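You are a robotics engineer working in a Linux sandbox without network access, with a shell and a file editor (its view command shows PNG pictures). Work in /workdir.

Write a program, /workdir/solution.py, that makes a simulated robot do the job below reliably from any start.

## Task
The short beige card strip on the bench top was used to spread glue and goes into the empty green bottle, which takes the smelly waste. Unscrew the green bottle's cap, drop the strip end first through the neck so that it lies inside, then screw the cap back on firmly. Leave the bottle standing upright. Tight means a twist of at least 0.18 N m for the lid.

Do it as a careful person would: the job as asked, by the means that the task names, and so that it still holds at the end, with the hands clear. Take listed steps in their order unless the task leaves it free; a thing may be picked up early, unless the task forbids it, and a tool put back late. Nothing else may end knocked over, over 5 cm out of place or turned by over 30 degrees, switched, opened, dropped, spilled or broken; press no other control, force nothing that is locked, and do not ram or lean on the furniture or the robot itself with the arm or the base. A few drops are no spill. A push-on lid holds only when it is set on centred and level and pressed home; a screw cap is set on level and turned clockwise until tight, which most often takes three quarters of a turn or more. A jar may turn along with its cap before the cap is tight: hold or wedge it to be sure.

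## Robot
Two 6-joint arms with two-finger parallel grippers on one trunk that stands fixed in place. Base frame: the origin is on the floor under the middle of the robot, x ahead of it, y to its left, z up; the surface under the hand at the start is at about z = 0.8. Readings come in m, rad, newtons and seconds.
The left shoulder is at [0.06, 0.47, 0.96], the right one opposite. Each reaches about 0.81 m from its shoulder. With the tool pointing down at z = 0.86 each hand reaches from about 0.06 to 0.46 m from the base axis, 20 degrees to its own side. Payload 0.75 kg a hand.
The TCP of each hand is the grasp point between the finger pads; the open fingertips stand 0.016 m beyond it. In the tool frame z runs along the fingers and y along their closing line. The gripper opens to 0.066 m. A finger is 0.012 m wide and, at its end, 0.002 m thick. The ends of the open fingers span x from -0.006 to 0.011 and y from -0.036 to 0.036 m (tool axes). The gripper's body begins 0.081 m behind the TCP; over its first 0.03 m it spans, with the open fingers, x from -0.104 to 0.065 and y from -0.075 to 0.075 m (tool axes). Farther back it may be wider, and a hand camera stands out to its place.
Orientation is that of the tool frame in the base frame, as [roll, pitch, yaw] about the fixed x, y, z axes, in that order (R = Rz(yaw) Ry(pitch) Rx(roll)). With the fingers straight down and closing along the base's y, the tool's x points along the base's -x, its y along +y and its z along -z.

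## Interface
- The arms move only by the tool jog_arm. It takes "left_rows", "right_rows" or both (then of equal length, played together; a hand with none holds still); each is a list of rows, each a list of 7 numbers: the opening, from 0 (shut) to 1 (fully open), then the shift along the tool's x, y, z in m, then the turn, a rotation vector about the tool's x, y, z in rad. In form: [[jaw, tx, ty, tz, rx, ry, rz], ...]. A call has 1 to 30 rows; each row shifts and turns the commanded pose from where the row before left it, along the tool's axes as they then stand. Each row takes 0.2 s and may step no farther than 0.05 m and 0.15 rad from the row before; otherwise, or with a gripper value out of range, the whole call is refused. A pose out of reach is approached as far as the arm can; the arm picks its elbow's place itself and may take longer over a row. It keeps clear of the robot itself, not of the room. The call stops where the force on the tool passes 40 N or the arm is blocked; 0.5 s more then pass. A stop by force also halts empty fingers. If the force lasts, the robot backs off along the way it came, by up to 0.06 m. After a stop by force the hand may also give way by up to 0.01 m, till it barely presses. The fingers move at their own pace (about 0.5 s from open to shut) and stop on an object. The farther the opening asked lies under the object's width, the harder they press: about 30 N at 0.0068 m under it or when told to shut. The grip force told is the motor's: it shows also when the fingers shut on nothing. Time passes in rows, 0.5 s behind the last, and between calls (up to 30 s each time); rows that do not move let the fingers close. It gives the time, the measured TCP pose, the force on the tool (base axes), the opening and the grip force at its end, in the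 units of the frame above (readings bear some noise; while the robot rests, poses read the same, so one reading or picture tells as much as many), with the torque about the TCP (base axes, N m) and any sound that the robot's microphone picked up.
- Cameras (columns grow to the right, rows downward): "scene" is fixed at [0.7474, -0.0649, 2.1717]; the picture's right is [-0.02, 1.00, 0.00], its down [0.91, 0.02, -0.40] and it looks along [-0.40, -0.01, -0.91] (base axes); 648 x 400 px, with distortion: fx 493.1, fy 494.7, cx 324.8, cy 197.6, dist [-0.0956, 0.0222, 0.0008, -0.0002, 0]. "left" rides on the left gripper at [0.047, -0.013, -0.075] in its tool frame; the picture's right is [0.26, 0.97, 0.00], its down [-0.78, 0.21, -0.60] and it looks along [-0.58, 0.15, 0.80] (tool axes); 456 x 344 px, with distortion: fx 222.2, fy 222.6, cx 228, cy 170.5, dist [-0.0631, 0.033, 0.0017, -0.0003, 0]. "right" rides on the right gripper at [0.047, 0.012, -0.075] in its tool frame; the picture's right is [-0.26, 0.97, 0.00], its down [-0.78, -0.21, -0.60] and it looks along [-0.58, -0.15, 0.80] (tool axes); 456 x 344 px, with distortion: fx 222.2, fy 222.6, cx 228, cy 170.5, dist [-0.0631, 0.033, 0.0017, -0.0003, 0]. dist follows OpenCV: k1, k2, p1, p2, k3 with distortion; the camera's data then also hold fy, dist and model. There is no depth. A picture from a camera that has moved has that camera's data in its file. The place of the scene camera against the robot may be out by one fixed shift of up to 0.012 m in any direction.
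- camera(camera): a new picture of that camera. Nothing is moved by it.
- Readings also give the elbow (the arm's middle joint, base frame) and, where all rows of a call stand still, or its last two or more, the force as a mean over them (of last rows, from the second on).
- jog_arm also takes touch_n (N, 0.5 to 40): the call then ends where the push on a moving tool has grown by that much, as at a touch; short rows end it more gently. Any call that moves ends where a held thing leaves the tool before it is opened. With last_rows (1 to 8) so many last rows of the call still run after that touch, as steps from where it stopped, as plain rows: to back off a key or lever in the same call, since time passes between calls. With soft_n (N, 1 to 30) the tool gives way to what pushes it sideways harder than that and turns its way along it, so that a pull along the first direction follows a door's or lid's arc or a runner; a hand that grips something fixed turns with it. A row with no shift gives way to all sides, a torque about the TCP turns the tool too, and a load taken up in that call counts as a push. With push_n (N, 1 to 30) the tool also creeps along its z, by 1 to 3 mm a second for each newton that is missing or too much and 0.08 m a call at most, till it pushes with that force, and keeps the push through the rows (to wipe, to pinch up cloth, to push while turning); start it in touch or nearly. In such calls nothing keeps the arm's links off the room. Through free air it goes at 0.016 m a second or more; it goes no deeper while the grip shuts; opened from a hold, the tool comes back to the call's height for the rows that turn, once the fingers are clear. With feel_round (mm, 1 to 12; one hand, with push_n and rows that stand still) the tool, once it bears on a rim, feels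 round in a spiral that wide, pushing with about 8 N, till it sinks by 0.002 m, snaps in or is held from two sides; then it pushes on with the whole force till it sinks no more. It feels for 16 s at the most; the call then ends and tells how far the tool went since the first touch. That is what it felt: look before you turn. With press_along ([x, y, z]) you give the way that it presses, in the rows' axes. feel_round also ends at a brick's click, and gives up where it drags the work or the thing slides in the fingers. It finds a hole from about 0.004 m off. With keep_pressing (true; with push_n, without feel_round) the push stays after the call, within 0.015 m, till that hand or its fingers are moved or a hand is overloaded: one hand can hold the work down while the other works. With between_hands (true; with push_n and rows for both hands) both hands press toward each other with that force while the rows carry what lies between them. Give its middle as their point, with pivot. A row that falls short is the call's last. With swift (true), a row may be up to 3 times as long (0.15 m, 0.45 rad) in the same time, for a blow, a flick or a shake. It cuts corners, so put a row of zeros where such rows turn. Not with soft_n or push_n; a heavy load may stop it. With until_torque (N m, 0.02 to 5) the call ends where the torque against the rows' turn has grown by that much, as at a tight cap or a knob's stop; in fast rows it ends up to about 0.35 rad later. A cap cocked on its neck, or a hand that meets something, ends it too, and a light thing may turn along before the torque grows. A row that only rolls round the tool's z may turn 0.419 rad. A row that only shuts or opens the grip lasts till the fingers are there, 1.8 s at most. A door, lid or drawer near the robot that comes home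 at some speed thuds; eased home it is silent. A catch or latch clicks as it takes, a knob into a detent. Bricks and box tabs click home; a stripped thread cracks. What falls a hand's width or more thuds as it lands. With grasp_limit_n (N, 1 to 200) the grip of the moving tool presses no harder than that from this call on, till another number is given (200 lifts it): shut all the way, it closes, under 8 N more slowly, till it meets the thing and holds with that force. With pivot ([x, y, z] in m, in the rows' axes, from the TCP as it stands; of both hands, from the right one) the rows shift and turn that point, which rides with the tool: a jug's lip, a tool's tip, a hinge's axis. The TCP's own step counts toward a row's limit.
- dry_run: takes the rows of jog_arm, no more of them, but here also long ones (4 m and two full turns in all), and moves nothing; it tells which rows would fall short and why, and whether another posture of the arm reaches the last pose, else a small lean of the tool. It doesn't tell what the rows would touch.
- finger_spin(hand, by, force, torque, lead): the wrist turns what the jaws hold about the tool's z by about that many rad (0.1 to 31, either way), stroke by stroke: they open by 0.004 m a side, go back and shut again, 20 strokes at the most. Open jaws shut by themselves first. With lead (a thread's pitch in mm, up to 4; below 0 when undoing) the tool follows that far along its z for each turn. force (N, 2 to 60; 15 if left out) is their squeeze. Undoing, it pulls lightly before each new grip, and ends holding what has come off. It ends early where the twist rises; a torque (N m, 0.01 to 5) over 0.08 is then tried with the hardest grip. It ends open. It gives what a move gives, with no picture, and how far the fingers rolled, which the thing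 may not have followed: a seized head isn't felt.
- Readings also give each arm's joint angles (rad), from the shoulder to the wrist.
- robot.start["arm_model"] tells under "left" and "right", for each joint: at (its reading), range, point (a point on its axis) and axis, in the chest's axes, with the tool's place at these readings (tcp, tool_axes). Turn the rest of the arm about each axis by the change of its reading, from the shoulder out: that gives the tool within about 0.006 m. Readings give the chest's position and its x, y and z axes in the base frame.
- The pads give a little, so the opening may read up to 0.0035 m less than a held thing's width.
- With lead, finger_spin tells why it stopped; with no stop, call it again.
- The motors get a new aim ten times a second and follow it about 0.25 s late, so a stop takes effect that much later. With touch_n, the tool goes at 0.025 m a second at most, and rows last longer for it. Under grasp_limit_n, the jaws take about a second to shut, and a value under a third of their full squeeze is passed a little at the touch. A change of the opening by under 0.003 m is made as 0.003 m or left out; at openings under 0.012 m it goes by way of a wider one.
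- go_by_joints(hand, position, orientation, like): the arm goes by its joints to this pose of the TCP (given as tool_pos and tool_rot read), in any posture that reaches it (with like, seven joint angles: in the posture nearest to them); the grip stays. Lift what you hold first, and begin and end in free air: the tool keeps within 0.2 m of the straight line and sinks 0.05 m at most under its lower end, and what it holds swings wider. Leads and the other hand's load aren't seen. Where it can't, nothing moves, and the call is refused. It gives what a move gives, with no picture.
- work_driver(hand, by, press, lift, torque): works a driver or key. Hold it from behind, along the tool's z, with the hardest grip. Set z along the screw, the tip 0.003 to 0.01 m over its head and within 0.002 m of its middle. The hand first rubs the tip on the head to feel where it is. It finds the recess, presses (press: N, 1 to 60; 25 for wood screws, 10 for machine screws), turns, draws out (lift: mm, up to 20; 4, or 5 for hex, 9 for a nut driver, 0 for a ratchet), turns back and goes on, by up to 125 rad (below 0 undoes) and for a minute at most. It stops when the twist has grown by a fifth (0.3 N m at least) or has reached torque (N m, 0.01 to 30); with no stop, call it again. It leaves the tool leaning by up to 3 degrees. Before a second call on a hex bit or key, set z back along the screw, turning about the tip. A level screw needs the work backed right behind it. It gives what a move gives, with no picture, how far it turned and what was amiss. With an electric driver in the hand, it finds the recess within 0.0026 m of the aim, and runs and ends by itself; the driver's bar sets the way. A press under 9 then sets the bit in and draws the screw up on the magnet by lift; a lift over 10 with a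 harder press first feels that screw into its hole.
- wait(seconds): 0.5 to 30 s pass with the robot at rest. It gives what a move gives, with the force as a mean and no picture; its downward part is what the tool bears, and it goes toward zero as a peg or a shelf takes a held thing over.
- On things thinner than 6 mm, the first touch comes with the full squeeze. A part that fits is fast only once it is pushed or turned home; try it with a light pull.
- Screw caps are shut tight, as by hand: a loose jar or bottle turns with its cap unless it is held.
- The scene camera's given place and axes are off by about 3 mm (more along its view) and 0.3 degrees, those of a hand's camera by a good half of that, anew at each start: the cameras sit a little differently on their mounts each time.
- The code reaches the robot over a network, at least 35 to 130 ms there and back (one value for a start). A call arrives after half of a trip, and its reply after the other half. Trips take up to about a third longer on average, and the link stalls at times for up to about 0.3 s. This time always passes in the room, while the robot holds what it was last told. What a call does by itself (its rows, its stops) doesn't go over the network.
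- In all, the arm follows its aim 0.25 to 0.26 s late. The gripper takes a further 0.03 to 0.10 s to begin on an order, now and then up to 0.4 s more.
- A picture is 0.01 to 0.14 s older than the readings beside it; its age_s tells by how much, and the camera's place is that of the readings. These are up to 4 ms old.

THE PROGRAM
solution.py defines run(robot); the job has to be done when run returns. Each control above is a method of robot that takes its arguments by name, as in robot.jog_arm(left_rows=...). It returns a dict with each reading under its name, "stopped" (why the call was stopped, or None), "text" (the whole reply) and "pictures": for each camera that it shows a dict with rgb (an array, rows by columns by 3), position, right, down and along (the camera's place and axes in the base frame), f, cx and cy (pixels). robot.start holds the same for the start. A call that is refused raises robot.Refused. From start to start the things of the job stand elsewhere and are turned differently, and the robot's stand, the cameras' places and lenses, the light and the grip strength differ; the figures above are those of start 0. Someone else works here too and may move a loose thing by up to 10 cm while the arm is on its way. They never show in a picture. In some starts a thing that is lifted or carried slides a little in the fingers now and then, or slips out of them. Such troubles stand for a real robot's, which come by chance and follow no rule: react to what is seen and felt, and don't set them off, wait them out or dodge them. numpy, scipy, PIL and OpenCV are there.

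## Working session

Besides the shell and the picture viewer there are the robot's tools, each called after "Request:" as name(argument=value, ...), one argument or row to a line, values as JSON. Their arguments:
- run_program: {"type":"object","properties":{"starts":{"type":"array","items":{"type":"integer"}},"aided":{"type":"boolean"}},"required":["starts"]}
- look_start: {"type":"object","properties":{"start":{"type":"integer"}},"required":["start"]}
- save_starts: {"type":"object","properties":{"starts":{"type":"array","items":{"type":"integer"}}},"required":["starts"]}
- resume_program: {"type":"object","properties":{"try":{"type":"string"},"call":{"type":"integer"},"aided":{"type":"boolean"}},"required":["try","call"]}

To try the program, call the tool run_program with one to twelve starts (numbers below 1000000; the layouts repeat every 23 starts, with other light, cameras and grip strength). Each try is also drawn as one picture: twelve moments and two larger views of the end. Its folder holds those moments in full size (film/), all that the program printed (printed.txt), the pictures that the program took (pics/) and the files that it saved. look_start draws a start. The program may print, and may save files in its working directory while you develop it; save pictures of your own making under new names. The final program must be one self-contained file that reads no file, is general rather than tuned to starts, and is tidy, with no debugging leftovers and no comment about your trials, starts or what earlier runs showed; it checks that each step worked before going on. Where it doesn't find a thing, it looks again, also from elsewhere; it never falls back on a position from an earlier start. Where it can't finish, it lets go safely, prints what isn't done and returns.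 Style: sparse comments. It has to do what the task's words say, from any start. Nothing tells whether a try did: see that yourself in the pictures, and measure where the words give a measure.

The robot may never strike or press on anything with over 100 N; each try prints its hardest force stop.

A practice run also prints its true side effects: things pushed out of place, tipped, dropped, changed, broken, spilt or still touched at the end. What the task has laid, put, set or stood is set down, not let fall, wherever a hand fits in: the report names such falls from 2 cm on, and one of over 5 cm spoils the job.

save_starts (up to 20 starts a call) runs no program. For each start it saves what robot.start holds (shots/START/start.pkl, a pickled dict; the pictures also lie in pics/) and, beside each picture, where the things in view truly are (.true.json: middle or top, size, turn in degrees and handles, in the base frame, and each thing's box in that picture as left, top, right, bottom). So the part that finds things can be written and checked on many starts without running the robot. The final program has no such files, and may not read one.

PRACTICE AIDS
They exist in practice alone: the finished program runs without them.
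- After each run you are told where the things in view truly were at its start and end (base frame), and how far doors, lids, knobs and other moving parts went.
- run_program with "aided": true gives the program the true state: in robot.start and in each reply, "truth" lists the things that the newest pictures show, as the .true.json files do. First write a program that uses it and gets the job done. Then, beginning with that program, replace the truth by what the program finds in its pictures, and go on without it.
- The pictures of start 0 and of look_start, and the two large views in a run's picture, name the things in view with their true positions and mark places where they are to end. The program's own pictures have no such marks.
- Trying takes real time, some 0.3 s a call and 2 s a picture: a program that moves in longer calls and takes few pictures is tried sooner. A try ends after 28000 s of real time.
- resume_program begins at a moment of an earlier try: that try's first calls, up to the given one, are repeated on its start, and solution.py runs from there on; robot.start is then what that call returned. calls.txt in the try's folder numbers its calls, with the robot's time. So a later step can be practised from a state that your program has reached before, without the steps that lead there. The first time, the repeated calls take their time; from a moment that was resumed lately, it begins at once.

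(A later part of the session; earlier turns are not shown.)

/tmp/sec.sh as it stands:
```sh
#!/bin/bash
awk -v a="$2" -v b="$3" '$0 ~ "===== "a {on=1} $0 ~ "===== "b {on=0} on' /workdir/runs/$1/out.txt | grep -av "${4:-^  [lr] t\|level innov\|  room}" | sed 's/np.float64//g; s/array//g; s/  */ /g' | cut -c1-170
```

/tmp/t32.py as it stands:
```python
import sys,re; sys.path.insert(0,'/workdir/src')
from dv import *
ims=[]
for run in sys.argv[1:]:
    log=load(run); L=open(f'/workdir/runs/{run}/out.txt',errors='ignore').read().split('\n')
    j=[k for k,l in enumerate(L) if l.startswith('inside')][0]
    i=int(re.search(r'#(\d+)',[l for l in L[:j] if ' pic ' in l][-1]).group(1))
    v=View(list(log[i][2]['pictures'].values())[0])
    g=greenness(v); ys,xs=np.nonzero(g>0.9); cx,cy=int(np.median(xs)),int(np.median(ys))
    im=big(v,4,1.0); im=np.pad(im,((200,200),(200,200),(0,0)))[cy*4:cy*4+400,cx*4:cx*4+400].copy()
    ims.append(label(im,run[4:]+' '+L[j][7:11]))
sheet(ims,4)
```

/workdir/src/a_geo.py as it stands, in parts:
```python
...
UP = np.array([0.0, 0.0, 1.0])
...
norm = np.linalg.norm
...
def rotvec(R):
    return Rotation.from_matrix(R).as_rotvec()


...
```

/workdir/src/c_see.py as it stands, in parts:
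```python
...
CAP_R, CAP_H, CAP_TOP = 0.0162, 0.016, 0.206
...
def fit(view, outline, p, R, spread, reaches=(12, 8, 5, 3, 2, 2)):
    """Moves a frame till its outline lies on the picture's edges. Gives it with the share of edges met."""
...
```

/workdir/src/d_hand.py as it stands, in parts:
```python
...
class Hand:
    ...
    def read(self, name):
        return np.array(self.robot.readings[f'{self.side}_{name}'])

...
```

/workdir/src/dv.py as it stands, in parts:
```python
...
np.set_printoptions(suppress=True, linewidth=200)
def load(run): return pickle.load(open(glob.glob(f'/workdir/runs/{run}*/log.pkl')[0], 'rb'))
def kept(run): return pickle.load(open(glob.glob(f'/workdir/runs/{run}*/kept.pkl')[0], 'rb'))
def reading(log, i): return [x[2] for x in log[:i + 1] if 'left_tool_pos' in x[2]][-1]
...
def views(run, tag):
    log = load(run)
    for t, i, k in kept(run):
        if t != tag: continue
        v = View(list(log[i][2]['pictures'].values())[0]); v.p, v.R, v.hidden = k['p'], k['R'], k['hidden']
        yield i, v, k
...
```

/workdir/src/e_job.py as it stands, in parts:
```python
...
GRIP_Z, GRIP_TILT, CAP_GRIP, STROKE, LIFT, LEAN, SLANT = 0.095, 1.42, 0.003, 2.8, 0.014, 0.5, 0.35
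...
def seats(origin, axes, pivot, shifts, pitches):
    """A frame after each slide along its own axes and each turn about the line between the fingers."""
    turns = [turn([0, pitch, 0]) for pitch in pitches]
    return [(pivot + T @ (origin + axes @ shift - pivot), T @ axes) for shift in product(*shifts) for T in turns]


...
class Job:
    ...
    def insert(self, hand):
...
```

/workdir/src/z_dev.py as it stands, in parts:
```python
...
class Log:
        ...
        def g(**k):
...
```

View /tmp/m.png

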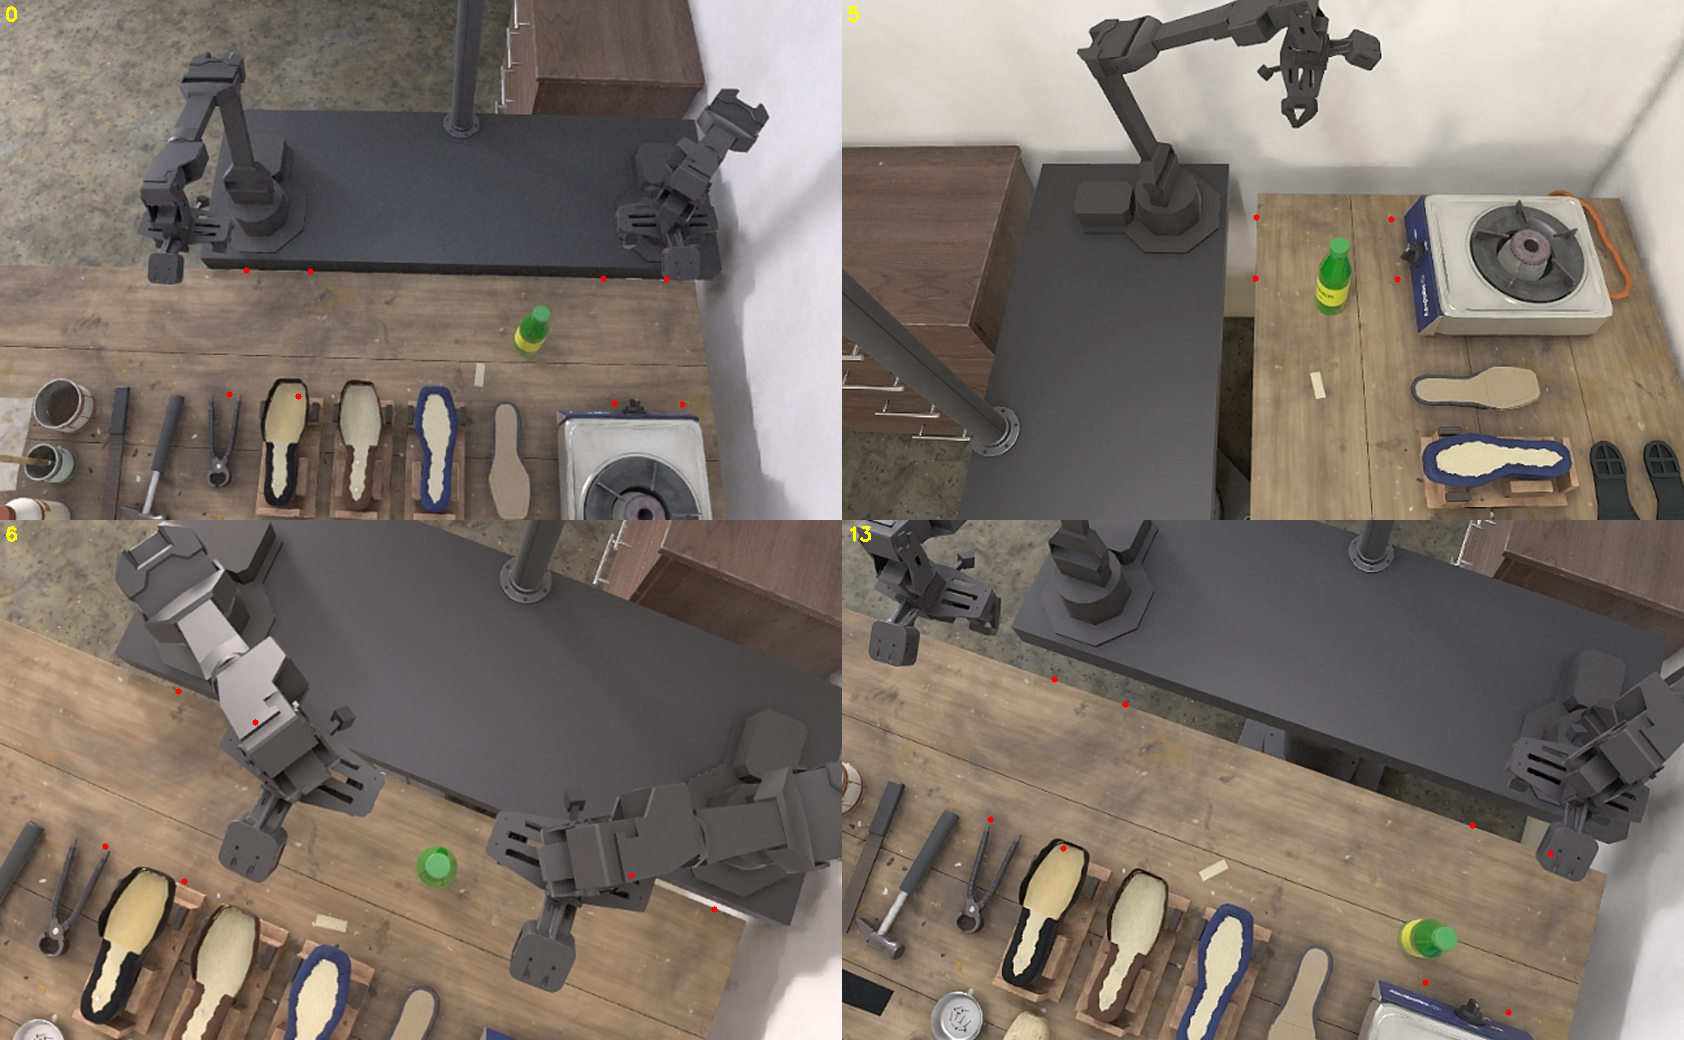

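```bash
cd /workdir; sed -i "s|glob.glob(f'/workdir/runs/{run}\*/log.pkl')\[0\]|min(glob.glob(f'/workdir/runs/{run}*/log.pkl'), key=len)|; s|glob.glob(f'/workdir/runs/{run}\*/kept.pkl')\[0\]|min(glob.glob(f'/workdir/runs/{run}*/kept.pkl'), key=len)|" src/dv.py; python3 /tmp/t32.py 039_start101 039_start105 039_start106 039_start111 039_start100 039_start102 039_start107 037_start4 039_start108 039_start103 039_start104 037_start24
```

```text
(no output)
```

View /tmp/m.png

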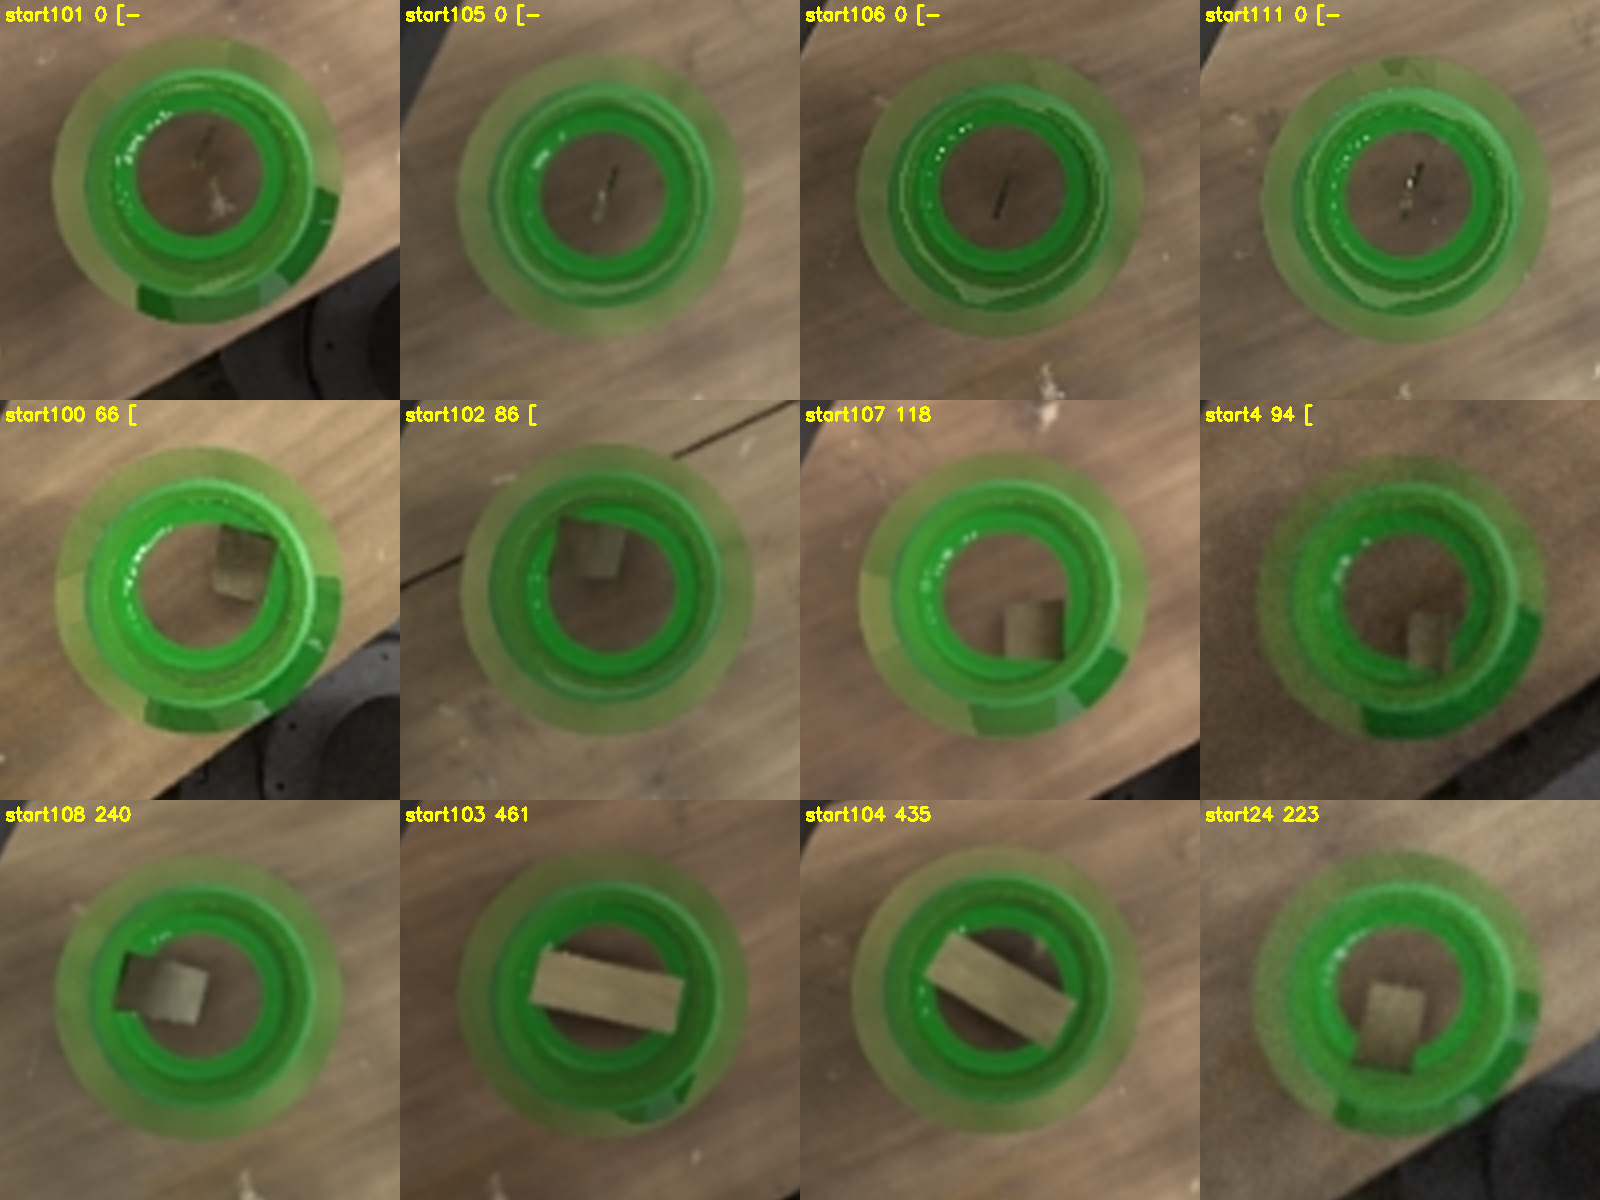

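```bash
cd /workdir; for s in 107 110 104 109; do echo == $s; grep -a -B5 -A3 "^Setback" runs/039_start$s/out.txt | grep -av "level innov\|  room\|^scene\|=====" | sed 's/np.float64//g; s/array//g; s/  */ /g; s/ err \[[^F]*F/ F/; s/lid .*//' | cut -c1-140; done
```

```text
== 107
strip [((0.0), ([ 0.4661, -0.1104, 0.8 ]), 75)]
 r t136 [ 0.4535 -0.1367 0.8526] F [-10.7 -7.6 4.4] gap 0.0395 q [ 0.6 0.4 1.9 0.9 0.3 -1.2]
 #75 pic right tle [0.317, 0.133, 0.901] 56 0 rip [0.511, -0.072, 0.801] -110 0 
strip [((0.2), ([ 0.5157, -0.0681, 0.8 ]), 70)]
Setback in drop_strip: the strip is not where it was
 r grip 0.066 0.0657 0.1 [ 0.4536 -0.1371 0.8523]
 r t140 [ 0.4537 -0.1364 0.9341] F [-1.4 -0.9 -9.8] gap 0.0657 q [ 0.6 0.2 1.8 0.5 0.5 -0.8]
--
 r grip 0 0.019 5.7 [ 0.5113 -0.0763 0.8204]
 nudge [0. 0. 0.002] [ 0.5111 -0.0764 0.8204] [ 2.7 2.9 -0.8]
 r grip 0 0.0186 5.6 [ 0.5108 -0.0764 0.8203]
STOP stopped in row 4 (right hand): the held thing left the tool; the commanded pose is now the measured one
 r t184 [ 0.511 -0.0763 0.8406] F [-1.4 0.7 0.4] gap 0.0 q [ 0.7 0.6 1.6 -0.2 0.3 0.3]
Setback in drop_strip: stopped in row 4 (right hand): the held thing left the tool; the commanded pose is now the measured one
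 r grip 0.066 0.0661 0.0 [ 0.5114 -0.0763 0.8408]
 r t188 [ 0.5121 -0.0762 0.9308] F [-2.8 -1.6 -9.4] gap 0.0661 q [ 0.7 0.5 1.5 -0.1 0.5 0.2]
--
 nudge [-0. -0. -0.0025] [ 0.5062 -0.0712 0.8199] [-11.2 -10.2 12.3]
 nudge [0. 0. 0.0078] [ 0.5062 -0.0713 0.8199] [-0.3 0.7 1.4]
 r grip 0 0.0182 6.8 [ 0.5053 -0.0706 0.8198]
STOP stopped in row 4 (right hand): the held thing left the tool; the commanded pose is now the measured one
 r t235 [ 0.506 -0.0707 0.8366] F [-1.1 -0.7 -0.3] gap 0.0 q [ 0.8 0.6 1.6 -1.2 0.3 1.5]
Setback in drop_strip: stopped in row 4 (right hand): the held thing left the tool; the commanded pose is now the measured one
 r grip 0.066 0.0661 0.1 [ 0.5058 -0.0707 0.8364]
 r t239 [ 0.505 -0.0703 0.9259] F [-0.7 -0.2 -8. ] gap 0.0661 q [ 0.8 0.5 1.6 -0.8 0.4 1. ]
--
 #156 pic right tle [0.317, 0.133, 0.901] 56 0 rip [0.254, 0.136, 1.046] -151 133 
held strip [-4.2 -4.9 -8.6] [-0.4 27.6 0.1] 0.55 0.22 1
 r t304 [0.2792 0.0991 1.0638] F [ 3. 20.8 0.8] gap 0.0175 q [ 1.4 0.3 1.5 -1. 0.6 -2.2]
 #158 pic right tle [0.317, 0.133, 0.901] 56 0 rip [0.291, 0.115, 1.053] -137 139 
held strip [ 0.8 -0. 4.2] [ 0.2 13. -0. ] 0.52 0.19 3
Setback in drop_strip: the strip sits badly in the fingers
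 r t307 [0.2656 0.0828 1.1229] F [ 2.1 -0.7 -9.3] gap 0.0175 q [ 1.4 0.2 1.4 -0.8 0.7 -2.4]
== 110
 nudge [0. 0. 0.002] [ 0.4911 -0.0394 0.818 ] [-1. 0.5 0.6]
 r grip 0 0.0223 4.2 [ 0.491 -0.0395 0.818 ]
 nudge [0. 0. 0.002] [ 0.4909 -0.0396 0.818 ] [2. 2. 0.5]
 r grip 0 0.0221 3.5 [ 0.4909 -0.0396 0.818 ]
 nudge [0. 0. 0.002] [ 0.4901 -0.0401 0.818 ] [ 1.1 1.5 -0.9]
Setback in drop_strip: the fingers missed the strip
 r grip 0.066 0.0658 0.2 [ 0.4922 -0.0429 0.8181]
 r t138 [ 0.4889 -0.0419 0.9048] F [-2.4 -0.6 -9.9] gap 0.066 q [ 0.8 0.6 1.4 -0.2 0.5 0.2]
--
 r t192 [ 0.4908 -0.0447 0.9237] F [-1.4 -0.5 -9.1] gap 0.0175 q [ 0.9 0.6 1.2 -0.3 0.8 0.5]
SOUND heard: thud
STOP stopped in row 11 (right hand): the held thing left the tool; the commanded pose is now the measured one
 r t196 [ 0.4258 -0.121 1.1906] F [2.6 2.2 2.7] gap 0.0 q [ 0.9 -0. 1.4 -0.3 0.8 0.5]
Setback in drop_strip: stopped in row 11 (right hand): the held thing left the tool; the commanded pose is now the measured one
 r t199 [ 0.2673 -0.4498 1.1336] F [11.4 2.9 7.1] gap 0.0 q [ 0.1 -0.5 1.8 -0. 1.8 0.2]
== 104
 nudge [0. 0. 0.008] [ 0.3459 -0.0441 0.8187] [-2.2 -4.1 7.3]
 r grip 0 0.0175 5.1 [ 0.345 -0.0442 0.819 ]
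 r t169 [ 0.3455 -0.0443 0.8375] F [ 0.2 -0.3 -9.8] gap 0.0175 q [ 0.8 0.5 1.8 0.7 0.6 -1.2]
STOP stopped in row 9 (right hand): the held thing left the tool; the commanded pose is now the measured one
 r t172 [ 0.3441 -0.0454 0.9178] F [-1.4 -1.3 -0.3] gap 0.0 q [ 0.8 0.3 1.7 0.5 0.8 -1. ]
Setback in drop_strip: the strip slipped out of the fingers
 r t176 [ 0.2653 -0.452 1.1322] F [9.1 2.1 5.9] gap 0.0 q [ 0. -0.5 1.8 0.1 1.8 0. ]
== 109
strip [((0.0), ([0.4231, 0.0853, 0.8 ]), 112)]
 r t152 [0.4211 0.0615 0.8523] F [-14.3 -17.2 3.3] gap 0.0399 q [ 0.9 0.8 1.1 0.4 0.7 -0.8]
 #82 pic right tle [0.341, 0.142, 0.901] -30 0 rip [0.412, 0.134, 0.801] 109 0 
strip [((16.4), ([0.3996, 0.125 , 0.8 ]), 126)]
Setback in drop_strip: the strip is not where it was
 r grip 0.066 0.0661 0.0 [0.4206 0.0611 0.8521]
 r t157 [0.4205 0.0608 0.9301] F [-0.5 -0.2 -9.4] gap 0.0661 q [ 0.9 0.7 1. 0.4 0.8 -0.7]
--
 nudge [-0. -0. -0.0025] [0.403 0.1196 0.8213] [ -8.6 -10.7 4.7]
 nudge [-0. -0. -0.0025] [0.4028 0.1199 0.819 ] [-6.2 -9.2 4.9]
 nudge [-0. -0. -0.0025] [0.403 0.1204 0.8189] [-11.9 -15.7 7.7]
 nudge [0. 0. 0.0069] [0.4032 0.1204 0.819 ] [-13.2 -16.6 2.4]
 r grip 0 0.0003 0.1 [0.4032 0.1213 0.8208]
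Setback in drop_strip: the fingers missed the strip
 r grip 0.066 0.0655 0.1 [0.4029 0.121 0.8199]
 r t257 [0.4004 0.119 0.8993] F [-1. -1.7 -8.9] gap 0.0655 q [ 0.9 0.9 0.8 0.7 0.9 -1. ]
```

```bash
cd /workdir; cat > /tmp/t33.py <<'EOF'
import sys,re,glob
for f in sorted(sum((glob.glob(f'/workdir/runs/{p}*/out.txt') for p in sys.argv[1:]),[])):
    L=open(f,errors='ignore').read().split('\n'); plan=None; cur=None
    for l in L:
        l=l.replace('np.float64','').replace('array','')
        if l.startswith('plan') and "('" in l:
            m=re.search(r"\('(\w)\w+'.*\]\), \(([-\d.]+)\), ([\d.]+)\)",l); plan=m.groups()
        m=re.match(r'  (\w) grip 0\.04 ',l)
        if m and cur is None and plan: cur=[]; continue
        if cur is not None:
            m=re.match(r'  nudge \[(.*?)\] \[(.*?)\] \[(.*?)\]',l)
            if m:
                d,p,F=[list(map(float,g.split())) for g in m.groups()]
                if d[2]>0: cur.append('^%.1f z%.1f F%.0f'%(d[2]*1e3,p[2]*1e3-800,F[2]))
            m=re.match(r'  \w grip 0 ([\d.-]+) ([\d.]+) \[(.*?)\]',l)
            if m: cur.append('G%.1f z%.1f'%(float(m.group(1))*1e3,float(m.group(3).split()[2])*1e3-800))
            if l.startswith(('Setback','held strip')):
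                if cur: print(f.split('/')[-2][4:].replace('start',''),*plan,'|',*cur,'|',re.sub(' +',' ',l)[:70].replace('Setback in drop_strip:','!!').replace('held strip',''))
                cur=None; plan=None
EOF
python3 /tmp/t33.py 036 037 039
```

```text
24 l 0.6 0.52 | ^6.6 z17.3 F5 G17.7 z17.8 | !! stopped in row 6 (left hand): the held thing le
24 l 0.15 0.66 | ^7.1 z17.5 F5 G17.5 z17.5 |  [ 0.1 -1.3 0.9] [ 0.7 -0.5 -0. ] 0.96 0.96 13
28 r 0.0 0.66 | ^8.1 z21.0 F4 G17.5 z21.3 |  [ 2.3 3.1 -4.1] [-0.4 3.5 0. ] 0.84 0.06 7
40 r -0.45 0.52 | ^7.7 z18.3 F7 G18.9 z18.0 ^2.0 z18.1 F4 G18.5 z18.1 | !! stopped in row 5 (right hand): the held thing l
40 r -0.3 0.52 | ^7.4 z17.8 F5 G17.4 z18.0 |  [0.4 0.7 2.3] [1.1 2.7 0. ] 1.0 1.0 22
44 l 0.0 0.52 | ^6.5 z19.6 F5 G17.4 z19.5 |  [ 1.5 2.8 -1.1] [ 0.9 -0.4 0. ] 1.0 1.0 15
45 r 0.0 0.52 | ^8.3 z18.9 F5 G17.4 z19.1 |  [ 0.8 0.3 -1. ] [-0.1 0.3 0. ] 1.0 0.99 23
6 r 0.6 0.8 | ^6.1 z20.7 F4 G17.4 z20.8 |  [3.5 0.5 7.7] [-0.1 -3.6 0. ] 0.99 0.97 14
14 r 0.0 0.52 | ^7.9 z18.7 F5 G17.3 z18.9 |  [ 0.3 0.2 -5.5] [0.1 1.2 0. ] 1.0 0.55 14
17 r -0.45 0.52 | ^8.1 z18.8 F3 G18.7 z18.9 |  [0.5 2.8 0. ] [ 0.1 0.9 -0. ] 0.96 0.95 15
24 r 0.45 0.66 | ^8.1 z13.4 F8 G38.6 z13.4 ^2.0 z13.4 F8 G29.6 z13.8 ^2.0 z13.8 F5 G0.0 z13.9 | !! the fingers missed the strip
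24 l 0.6 0.52 | ^6.7 z17.4 F6 G18.2 z18.6 |  [ 1.5 -1.1 -1.1] [ 1.1 -1.8 0.1] 0.99 1.0 17
4 r 0.15 0.66 | ^8.0 z18.2 F3 G17.6 z18.2 |  [ 1. -2.7 -2.4] [-0.3 0.1 0. ] 0.94 0.92 14
44 l 0.0 0.52 | ^6.5 z19.7 F4 G17.4 z19.8 |  [ 1.3 2.8 -1.6] [ 0.7 -0.4 0.1] 1.0 1.0 14
5 r 0.0 0.66 | ^7.9 z18.2 F2 G17.4 z18.3 |  [ 2.3 0. -3. ] [-0.6 0.2 -0. ] 0.98 0.55 12
100 l 0.3 0.66 | ^7.2 z19.8 F3 G17.4 z19.9 |  [ 0.9 -0.6 1.7] [ 0.9 -0.4 -0. ] 1.0 1.0 17
101 r -0.15 0.4 | ^7.5 z20.6 F8 G17.6 z20.8 |  [ 1.2 2. -4.2] [ 1.2 1.3 -0. ] 0.9 0.9 11
102 r -0.15 0.66 | ^7.7 z18.1 F2 G17.7 z18.0 |  [-0.6 2.4 -0.5] [ 0.6 -0.3 0. ] 0.96 0.97 19
103 r 0.0 0.52 | ^8.4 z19.1 F9 G17.5 z19.1 |  [ 0.8 -1.5 -0.8] [-0.6 0.9 0. ] 0.96 1.0 16
104 r 0.0 0.52 | ^8.0 z18.7 F7 G17.5 z19.0 | !! the strip slipped out of the fingers
104 r 0.0 0.4 | ^7.7 z18.3 F8 G17.5 z18.3 |  [-0.6 -0.1 -1.1] [-0.1 3.9 -0. ] 0.97 0.97 25
105 r 0.0 0.52 | ^8.0 z18.6 F9 G17.6 z18.7 |  [ 3.3 -1.4 -1.5] [-0. -0.8 0. ] 0.99 0.99 20
106 r 0.15 0.52 | ^6.1 z19.2 F10 G17.5 z19.0 |  [ 0.6 0.9 -0.4] [ 0.6 0.8 -0. ] 0.96 0.96 21
107 r -0.6 0.66 | ^7.5 z20.3 F5 G19.0 z20.6 ^2.0 z20.4 F2 G19.0 z20.4 ^2.0 z20.4 F1 G19.0 z20.4 ^2.0 z20.4 F-1 G18.6 z20.3 | !! stopped in row 4 (right hand): the held thing l
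107 r -0.45 0.8 | ^7.8 z19.9 F1 G18.2 z19.8 | !! stopped in row 4 (right hand): the held thing l
107 r -0.3 0.52 | ^7.6 z20.8 F5 G17.9 z20.8 |  [-4.2 -4.9 -8.6] [-0.4 27.6 0.1] 0.55 0.22 1
107 r 0.0 0.52 | ^3.8 z19.5 F12 G35.0 z19.6 ^2.0 z19.6 F7 G17.5 z19.6 |  [ 1.9 2.4 -1.7] [1.6 0.6 0. ] 0.93 0.93 9
108 r -0.15 0.4 | ^8.3 z16.4 F6 G17.3 z16.5 |  [-2.6 -0.7 0.7] [ 0.1 1.6 -0. ] 1.0 1.0 22
109 r -0.3 0.8 | ^6.9 z19.0 F2 G0.3 z20.8 | !! the fingers missed the strip
109 r -0.3 0.8 | ^6.9 z19.0 F4 G17.5 z19.3 |  [1.1 1.1 0.4] [-0.5 -0.1 -0. ] 1.0 0.99 19
110 r -0.75 0.66 | ^7.4 z17.6 F5 G22.8 z17.9 ^2.0 z17.9 F4 G22.6 z17.9 ^2.0 z18.0 F1 G22.3 z18.0 ^2.0 z18.0 F0 G22.1 z18.0 ^2.0 z18.0 F-1 | !! the fingers missed the strip
110 r -0.75 0.52 | ^6.8 z17.5 F7 G21.6 z18.1 ^2.0 z18.0 F5 G20.2 z17.9 ^2.0 z17.9 F4 G19.9 z17.9 ^2.0 z17.9 F2 G19.4 z17.7 ^2.0 z17.8 F0 | !! stopped in row 11 (right hand): the held thing 
110 r 0.0 0.4 | ^6.5 z17.2 F9 G17.5 z17.3 |  [-1.6 -0.4 0.4] [ 0. 5.8 -0. ] 0.98 0.98 19
111 r 0.0 0.52 | ^6.6 z19.8 F6 G17.7 z19.5 |  [ 0. 1.1 -4.3] [0.3 0.1 0. ] 0.99 0.97 20
```

```bash
cd /workdir; /tmp/sec.sh 039_start105 'screw_on 0' 'put_back' | grep -av "nudge" | sed 's/rip \[[^l]*lid/lid/' | tail -62 | head -50;  /tmp/sec.sh 039_start100 'unscrew 0' 'unscrew 1' | grep -a "held\|STAND\|Setb\|plan"
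```

```text
 l grip 0.055 0.0547 0.0 [0.2686 0.4493 1.1343]
 #173 pic left tle [0.347, 0.131, 0.902] 127 0 lid [0.361, 0.35, 0.808] -46 0
loose cap [0.3719 0.3417 0.8 ] 1.0 [0.3714 0.3415 0.8126] 0.89
 #175 pic left tle [0.347, 0.131, 0.902] 127 0 lid [0.361, 0.35, 0.808] -46 0
loose cap [0.3726 0.342 0.8 ] 1.0 [0.3721 0.3414 0.813 ] 0.96
 l grip 0 0.031 31.9 [0.3729 0.3421 0.818 ]
 #179 pic left tle [0.347, 0.132, 0.902] 127 0 lid [0.361, 0.353, 0.82] -48 1
held cap [ 0. -0.5 1.7] [-0. -4.4 -0. ] 0.23 0.18 1
Setback in screw_on: the cap sits badly in the fingers
===== screw_on 1
 l grip 0.066 0.0659 0.1 [0.3739 0.3423 0.8181]
 r grip 0.066 0.0659 0.1 [0.3596 0.1272 0.8942]
 #194 pic scene tle [0.348, 0.132, 0.901] 127 0 lid [0.362, 0.353, 0.808] -71 0
scene bottle [0.3509 0.1308 0.8 ] 1.0
plan 0.0 None [0.351 0.131 0.8 ] [0.351 0.131 0.8 ]
 r grip 0.066 0.0659 0.0 [ 0.2699 -0.4534 1.1284]
 #197 pic right tle [0.348, 0.132, 0.901] 127 0 lid [0.362, 0.353, 0.808] -71 0
bottle [0.352 0.1127 0.8 ] 1.0 [0.3591 0.125 0.7985] [0.3586 0.1247 1.0015] [ 0.1 -0.1 -0. ] [0.99 0.99] 253
 #199 pic right tle [0.348, 0.132, 0.901] 127 0 lid [0.362, 0.353, 0.808] -71 0
bottle [0.3617 0.1301 0.8 ] 1.0 [0.3588 0.1249 0.7987] [0.3589 0.1254 1.0017] [-0.1 0. 0. ] [0.97 0.97] 252
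 #201 pic right tle [0.348, 0.132, 0.901] 127 0 lid [0.362, 0.353, 0.808] -71 0
bottle [0.3608 0.1289 0.8 ] 0.94 [0.3582 0.124 0.8019] [0.3582 0.1249 1.0049] [-0.3 0. -0. ] [0.95 0.96] 193
 #204 pic right tle [0.348, 0.132, 0.901] 127 0 lid [0.362, 0.353, 0.808] -71 0
bottle [0.3589 0.1241 0.8 ] 0.9 [0.358 0.1239 0.8021] [0.3579 0.1246 1.0051] [-0.2 -0. -0. ] [0.96 0.95] 185
 #206 pic right tle [0.348, 0.132, 0.901] 127 0 lid [0.362, 0.353, 0.808] -71 0
bottle [0.3574 0.1232 0.8 ] 0.87 [0.358 0.124 0.8021] [0.358 0.1245 1.0051] [-0.1 0. -0. ] [0.94 0.94] 176
 #208 pic right tle [0.348, 0.132, 0.901] 127 0 lid [0.362, 0.353, 0.808] -71 0
bottle [0.3578 0.1231 0.8 ] 0.83 [0.3578 0.1242 0.8023] [0.3579 0.1241 1.0053] [ 0. 0. -0.] [0.87 0.87] 164
 r grip 0 0.0549 32.2 [0.3612 0.1274 0.8948]
 l grip 0.055 0.055 0.1 [0.2674 0.4482 1.1344]
 #213 pic left tle [0.35, 0.132, 0.902] 127 0 lid [0.362, 0.353, 0.808] -71 0
loose cap [0.3733 0.3443 0.8 ] 1.0 [0.3726 0.3441 0.8129] 0.87
 #215 pic left tle [0.35, 0.132, 0.902] 127 0 lid [0.362, 0.353, 0.808] -71 0
loose cap [0.374 0.3449 0.8 ] 1.0 [0.3736 0.3445 0.8136] 0.96
 l grip 0 0.031 31.7 [0.3739 0.3438 0.8183]
 #219 pic left tle [0.351, 0.132, 0.902] 127 0 lid [0.363, 0.356, 0.821] -73 1
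held cap [-0.4 -3.9 -1.1] [-0. -0.1 -0. ] 0.8 0.8 2
 #223 pic left tle [0.351, 0.132, 0.902] 127 0 lid [0.351, 0.134, 1.064] -122 1
bottle [0.3634 0.1222 0.8 ] 1.0 [0.3635 0.1234 0.7999] [0.3613 0.1235 1.0029] [-0. -0.6 0. ] [0.85 0.85] 156
 #225 pic left tle [0.351, 0.132, 0.902] 127 0 lid [0.355, 0.135, 1.046] 15 1
bottle [0.3571 0.1224 0.8 ] 1.0 [0.3574 0.1242 0.8001] [0.3583 0.1222 1.0031] [ 0.6 0.2 -0. ] [0.93 0.93] 152
 #228 pic left tle [0.351, 0.133, 0.902] 127 0 lid [0.353, 0.131, 1.025] 15 0
bottle [0.3629 0.1112 0.8 ] 1.0 [0.3571 0.1244 0.8002] [0.3589 0.1222 1.0032] [0.6 0.5 0. ] [0.94 0.94] 135
 #229 pic left tle [0.351, 0.133, 0.902] 127 0 lid [0.353, 0.131, 1.025] 15 0
held cap [-0.5 -3.1 -1.3] [ 0. -0.5 0. ] 0.85 0.85 4
AT landed [-1.7 5.1 -4.2] [ 2.1 -3.9 12.3]
AT slid [-1.7 -5.1 -8.4] [-2.4 -0.7 11.7]
AT level [ -0.8 -1.6 -11.1] [-7.9 5.7 4. ]
 l roll t467 [0.3646 0.1207 1.0118] -1.85 F [-11.8 11.6 0.6] [-0.64 -0.31 0.08] gap 0.0309
AT turned [ 1.1 -2.9 -11.5] [-11.8 11.6 0.6]
plan 7.8 ('left', ([ 0.31, -0.95, -0. ]), (0.45), 0.52) [0.358 0.163 0.8 ] [0.298 0.08 0.8 ]
held bottle [-1.8 2.6 2.7] [ 0.2 -0.2 0. ] 0.78 0.73 14
held bottle [ 7.1 3.2 -4.6] [ 0.8 -12.5 0. ] 0.87 0.39 5
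held bottle [ 6. 3.2 -5.2] [ 0.6 -12.1 0.1] 0.96 0.78 2
STAND True [ 0.2 0.1 -0. ] tle [0.291, 0.053, 0.901] 143 0 rip [0.47, 0.105, 0.801] 108 0 lid [0.291, 0.054, 0.998] 143 0
Setback in unscrew: the bottle slid in the fingers
```

```bash
cd /workdir/src; cat > /tmp/t34.py <<'EOF'
import sys,time; sys.path.insert(0,'/workdir/src')
from dv import *
from e_job import *
top=CAP_GRIP*UP; A0=np.diag([1,-1,-1])
for d in sorted(glob.glob('/workdir/runs/03[679]*')):
  run=d.split('/')[-1]
  for i,v,k in views(run,'load'):
    if k['name']!='cap': continue
    p,R=k['pose']; s=''
    for shifts,spread in ((([0],[0],[0]),[0.004,0.001,0.004,0.01,0.1]),(((0,-0.003,0.003),(0,-0.003,0.003),[0]),[0.004,0.003,0.004,0.01,0.1])):
        F=[fit(v,cap_outline,p+R@o,R@A,spread,(8,5,3,2,2)) for o,A in seats(top,A0,top,shifts,(0,0.1,-0.1))]
        b=max(f[2] for f in F); good=[f for f in F if f[2]>b-0.05]
        tips=np.array([R.T@(f[0]-CAP_H*f[1][:,2]-p)-top-CAP_H*UP for f in good])*1e3
        j=norm(tips,axis=1).argmin()
        s+=' | %.2f n%d %s ptp %s pitch %.1f'%(b,len(good),tips[j].round(1),np.ptp(tips,axis=0).round(1),np.degrees(rotvec((R@A0).T@good[j][1]))[1])
    print(run[4:],i,' '.join(s.split()))
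EOF
python3 /tmp/t34.py
```

```text
start28 153 | 1.00 n1 [ 1.3 -0.9 -0. ] ptp [0. 0. 0.] pitch 0.9 | 1.00 n6 [ 1.3 -0.9 -0. ] ptp [0. 0. 0.] pitch 0.9
start28 163 | 0.79 n3 [ 2.7 -1.1 0. ] ptp [0.3 0.1 0.3] pitch -3.8 | 0.81 n23 [ 2.8 -1.2 -0. ] ptp [0.5 0.2 0.5] pitch -4.0
start40 187 | 0.98 n3 [-0. -3.1 0.1] ptp [0. 0. 0.] pitch 0.3 | 0.98 n19 [-0. -3.2 0.1] ptp [0.1 0. 0.1] pitch 0.4
start40 196 | 0.74 n3 [-0.1 -2.4 1.4] ptp [0.3 0.2 0.3] pitch 1.1 | 0.77 n22 [ 0.1 -2.6 1. ] ptp [1.6 0.8 1.8] pitch 1.1
start45 140 | 1.00 n3 [-0.7 0.7 -0.8] ptp [0. 0. 0.] pitch -0.0 | 1.00 n19 [-0.7 0.7 -0.8] ptp [0.1 0. 0.1] pitch 0.0
start45 149 | 0.76 n3 [-0.8 0.6 -1.1] ptp [0.2 0.1 0.2] pitch -0.6 | 0.77 n13 [-0.8 0.6 -1.1] ptp [0.3 0.1 0.2] pitch -0.7
start6 156 | 0.91 n3 [0.2 0. 0.1] ptp [0. 0. 0.] pitch -3.3 | 0.96 n3 [-0.2 0. 0.3] ptp [0.1 1.1 3.1] pitch 1.5
start6 166 | 0.80 n3 [0.2 0.2 0. ] ptp [0.2 0.1 0.2] pitch -3.4 | 0.80 n19 [0.2 0.2 0.1] ptp [0.3 0.1 0.3] pitch -3.3
start14 150 | 1.00 n3 [ 0.6 0.6 -1.1] ptp [0. 0. 0.] pitch -0.6 | 1.00 n26 [ 0.5 0.6 -1.1] ptp [0.1 0. 0.1] pitch -0.6
start14 160 | 0.84 n3 [ 0.1 0.6 -1.4] ptp [0.3 0.1 0.3] pitch -1.3 | 0.82 n21 [ 0. 0.6 -1.3] ptp [0.4 0.1 0.5] pitch -1.1
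start17 149 | 0.95 n3 [ 0.3 -1. -0.6] ptp [0. 0. 0.] pitch -2.2 | 0.95 n24 [ 0.3 -1. -0.6] ptp [0.5 1.1 3.1] pitch -2.2
start17 158 | 0.86 n3 [ 0.9 -0.5 -0.2] ptp [0.1 0. 0.1] pitch -2.7 | 0.86 n22 [ 0.9 -0.5 -0.2] ptp [0.2 0.1 0.2] pitch -2.7
start24 197 | 0.98 n2 [ 0.1 -0.3 1.3] ptp [0. 0. 0.] pitch 1.1 | 1.00 n11 [ 0.1 -0.3 1.3] ptp [0.1 0. 0.1] pitch 1.1
start24 205 | 0.73 n3 [ 0.2 -0.9 0.3] ptp [0.4 0.1 0.4] pitch -0.3 | 0.78 n9 [ 0. -0.7 0.8] ptp [0.4 0.1 0.4] pitch -4.2
start4 134 | 0.96 n3 [-0.3 -0.5 -0.8] ptp [0. 0. 0.] pitch -3.0 | 1.00 n9 [-0.3 -0.5 -0.8] ptp [0.4 0. 0.1] pitch -3.1
start4 144 | 0.89 n3 [-0.6 -0.9 -0.4] ptp [0.2 0.1 0.2] pitch -3.1 | 0.89 n17 [-0.6 -0.9 -0.4] ptp [0.4 0.1 0.4] pitch -3.1
start44 149 | 0.98 n3 [ 0.6 2.1 -1.6] ptp [0. 0. 0.] pitch -0.3 | 0.98 n23 [ 0.6 2.1 -1.6] ptp [0.1 0. 0.1] pitch -0.3
start44 159 | 0.77 n3 [ 1.5 2.5 -1.8] ptp [0.2 0.1 0.2] pitch -0.9 | 0.81 n15 [ 1. 2.6 -1.3] ptp [0.5 0.1 0.5] pitch -0.2
start5 151 | 1.00 n2 [-0.1 -1.6 0.7] ptp [0. 0. 0.] pitch 0.1 | 1.00 n17 [-0. -1.6 0.6] ptp [0.1 0. 0.1] pitch -0.1
start5 161 | 0.74 n2 [ 0.1 -2. 0.4] ptp [0.4 0.2 0.4] pitch -0.6 | 0.77 n23 [ 0.4 -2.2 0.1] ptp [0.5 0.2 0.5] pitch -1.0
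start100 151 | 1.00 n2 [-1.3 -0.8 -1.2] ptp [0. 0. 0.] pitch 1.1 | 1.00 n11 [-1.3 -0.8 -1.2] ptp [0. 0. 0.] pitch 1.1
start100 160 | 0.80 n3 [-1.3 -0.2 -0.3] ptp [0.1 0.2 0.2] pitch -3.6 | 0.82 n15 [-1.2 -0.3 -0.5] ptp [1.1 1.3 3.7] pitch -3.8
start101 164 | 1.00 n3 [-0.1 -0.3 -1.4] ptp [0. 0. 0.] pitch -0.4 | 1.00 n23 [-0.2 -0.3 -1.4] ptp [0.1 0. 0.1] pitch -0.4
start101 173 | 0.77 n2 [-0.2 -0.8 -1.2] ptp [0.5 0.1 0.5] pitch -0.5 | 0.77 n14 [-0.3 -0.8 -1.1] ptp [1. 0.2 1.1] pitch -0.3
start102 129 | 1.00 n3 [-1.2 -1.3 -0.7] ptp [0. 0. 0.] pitch -0.0 | 1.00 n19 [-1.2 -1.3 -0.8] ptp [0.1 0. 0.1] pitch -0.2
start102 139 | 0.82 n3 [-0.4 -0.9 -1.2] ptp [0.2 0.1 0.2] pitch -0.3 | 0.82 n22 [-0.4 -1. -1.2] ptp [0.4 0.1 0.4] pitch -0.4
start103 159 | 0.95 n3 [ 0.1 -0.6 -0. ] ptp [0.1 0. 0. ] pitch -2.8 | 1.00 n1 [-0.3 -0.7 0.1] ptp [0. 0. 0.] pitch 1.4
start103 168 | 0.83 n3 [-0. -0.5 3.8] ptp [0.2 0.1 0.2] pitch -3.6 | 0.83 n21 [ 0.2 -0.6 3.6] ptp [0.4 0.1 0.5] pitch -3.8
start104 167 | 0.98 n3 [ 0.6 0.9 -0.4] ptp [0. 0. 0.] pitch -0.7 | 1.00 n25 [ 0.6 0.9 -0.4] ptp [0.1 0. 0.1] pitch -0.6
start104 177 | 0.82 n3 [0.7 1.9 1.7] ptp [0.1 0. 0.1] pitch -2.0 | 0.82 n23 [0.6 1.9 1.7] ptp [0.3 0.1 0.3] pitch -1.8
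start105 179 | 0.23 n1 [ 1.2 0.5 -1.8] ptp [0. 0. 0.] pitch -4.4 | 0.80 n16 [0. 4.3 1. ] ptp [0.1 0. 0.1] pitch -0.2
start105 219 | 0.80 n1 [-0.3 3.9 1.1] ptp [0. 0. 0.] pitch -0.1 | 0.81 n18 [-0.3 3.9 1.1] ptp [0.1 0. 0.1] pitch -0.0
start105 229 | 0.84 n3 [-0.2 3. 1.1] ptp [0.2 0. 0.2] pitch -0.8 | 0.84 n21 [-0.1 3.1 1.1] ptp [0.3 0. 0.3] pitch -0.8
start106 172 | 1.00 n3 [-0.8 1. -0.2] ptp [0. 0. 0.] pitch -0.7 | 1.00 n18 [-0.8 1. -0.2] ptp [0.1 0. 0.1] pitch -0.7
start106 182 | 0.83 n3 [-0.2 0.4 2.9] ptp [0.2 0.1 0.2] pitch -1.3 | 0.85 n19 [-0.3 0.4 2.9] ptp [0.4 0.2 0.6] pitch -1.2
start107 247 | 0.90 n3 [1. 0.6 0.2] ptp [0. 0. 0.] pitch -2.7 | 0.98 n2 [0.5 0.5 0.3] ptp [0. 0. 0.] pitch 1.8
start107 256 | 0.79 n3 [ 0.5 1.1 -0.1] ptp [0.2 0.1 0.2] pitch -2.8 | 0.78 n21 [0.4 1.1 0. ] ptp [0.7 0.3 1. ] pitch -2.7
start108 177 | 1.00 n1 [-0.9 0.1 0.9] ptp [0. 0. 0.] pitch 1.0 | 1.00 n4 [-0.8 0.1 0.8] ptp [0.1 0. 0.1] pitch 0.8
start108 186 | 0.80 n3 [-0.2 0.2 0.2] ptp [0.2 0.2 0.3] pitch 0.3 | 0.79 n19 [-0.2 0.2 0.2] ptp [0.5 0.3 0.6] pitch 0.3
start109 223 | 1.00 n3 [-0.9 1.8 -0.5] ptp [0.1 0. 0. ] pitch 0.7 | 1.00 n11 [-0.9 1.9 -0.5] ptp [0.1 0. 0.1] pitch 0.6
start109 235 | 0.81 n3 [-0.4 2.1 -0.6] ptp [0.4 0.1 0.3] pitch -0.5 | 0.81 n18 [-0.6 2.2 -0.4] ptp [0.3 0.2 0.5] pitch -0.1
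start110 179 | 0.95 n3 [-0.1 2.3 0.4] ptp [0. 0. 0.] pitch -0.3 | 0.95 n23 [-0. 2.3 0.4] ptp [0.1 0. 0.1] pitch -0.3
start110 188 | 0.85 n3 [0.3 2. 2.4] ptp [0.2 0. 0.3] pitch -1.7 | 0.89 n18 [0.2 2. 2.6] ptp [0.8 0.1 0.8] pitch -1.5
start111 165 | 0.98 n3 [ 0.1 1. -0.4] ptp [0. 0. 0.] pitch -0.3 | 1.00 n24 [ 0.1 1. -0.4] ptp [0.1 0. 0.1] pitch -0.3
start111 174 | 0.75 n3 [ 0.1 1.5 -0.8] ptp [0.3 0.1 0.3] pitch -0.8 | 0.79 n6 [ 0.2 1.6 -0.7] ptp [0.5 0.3 0.6] pitch -4.1
```

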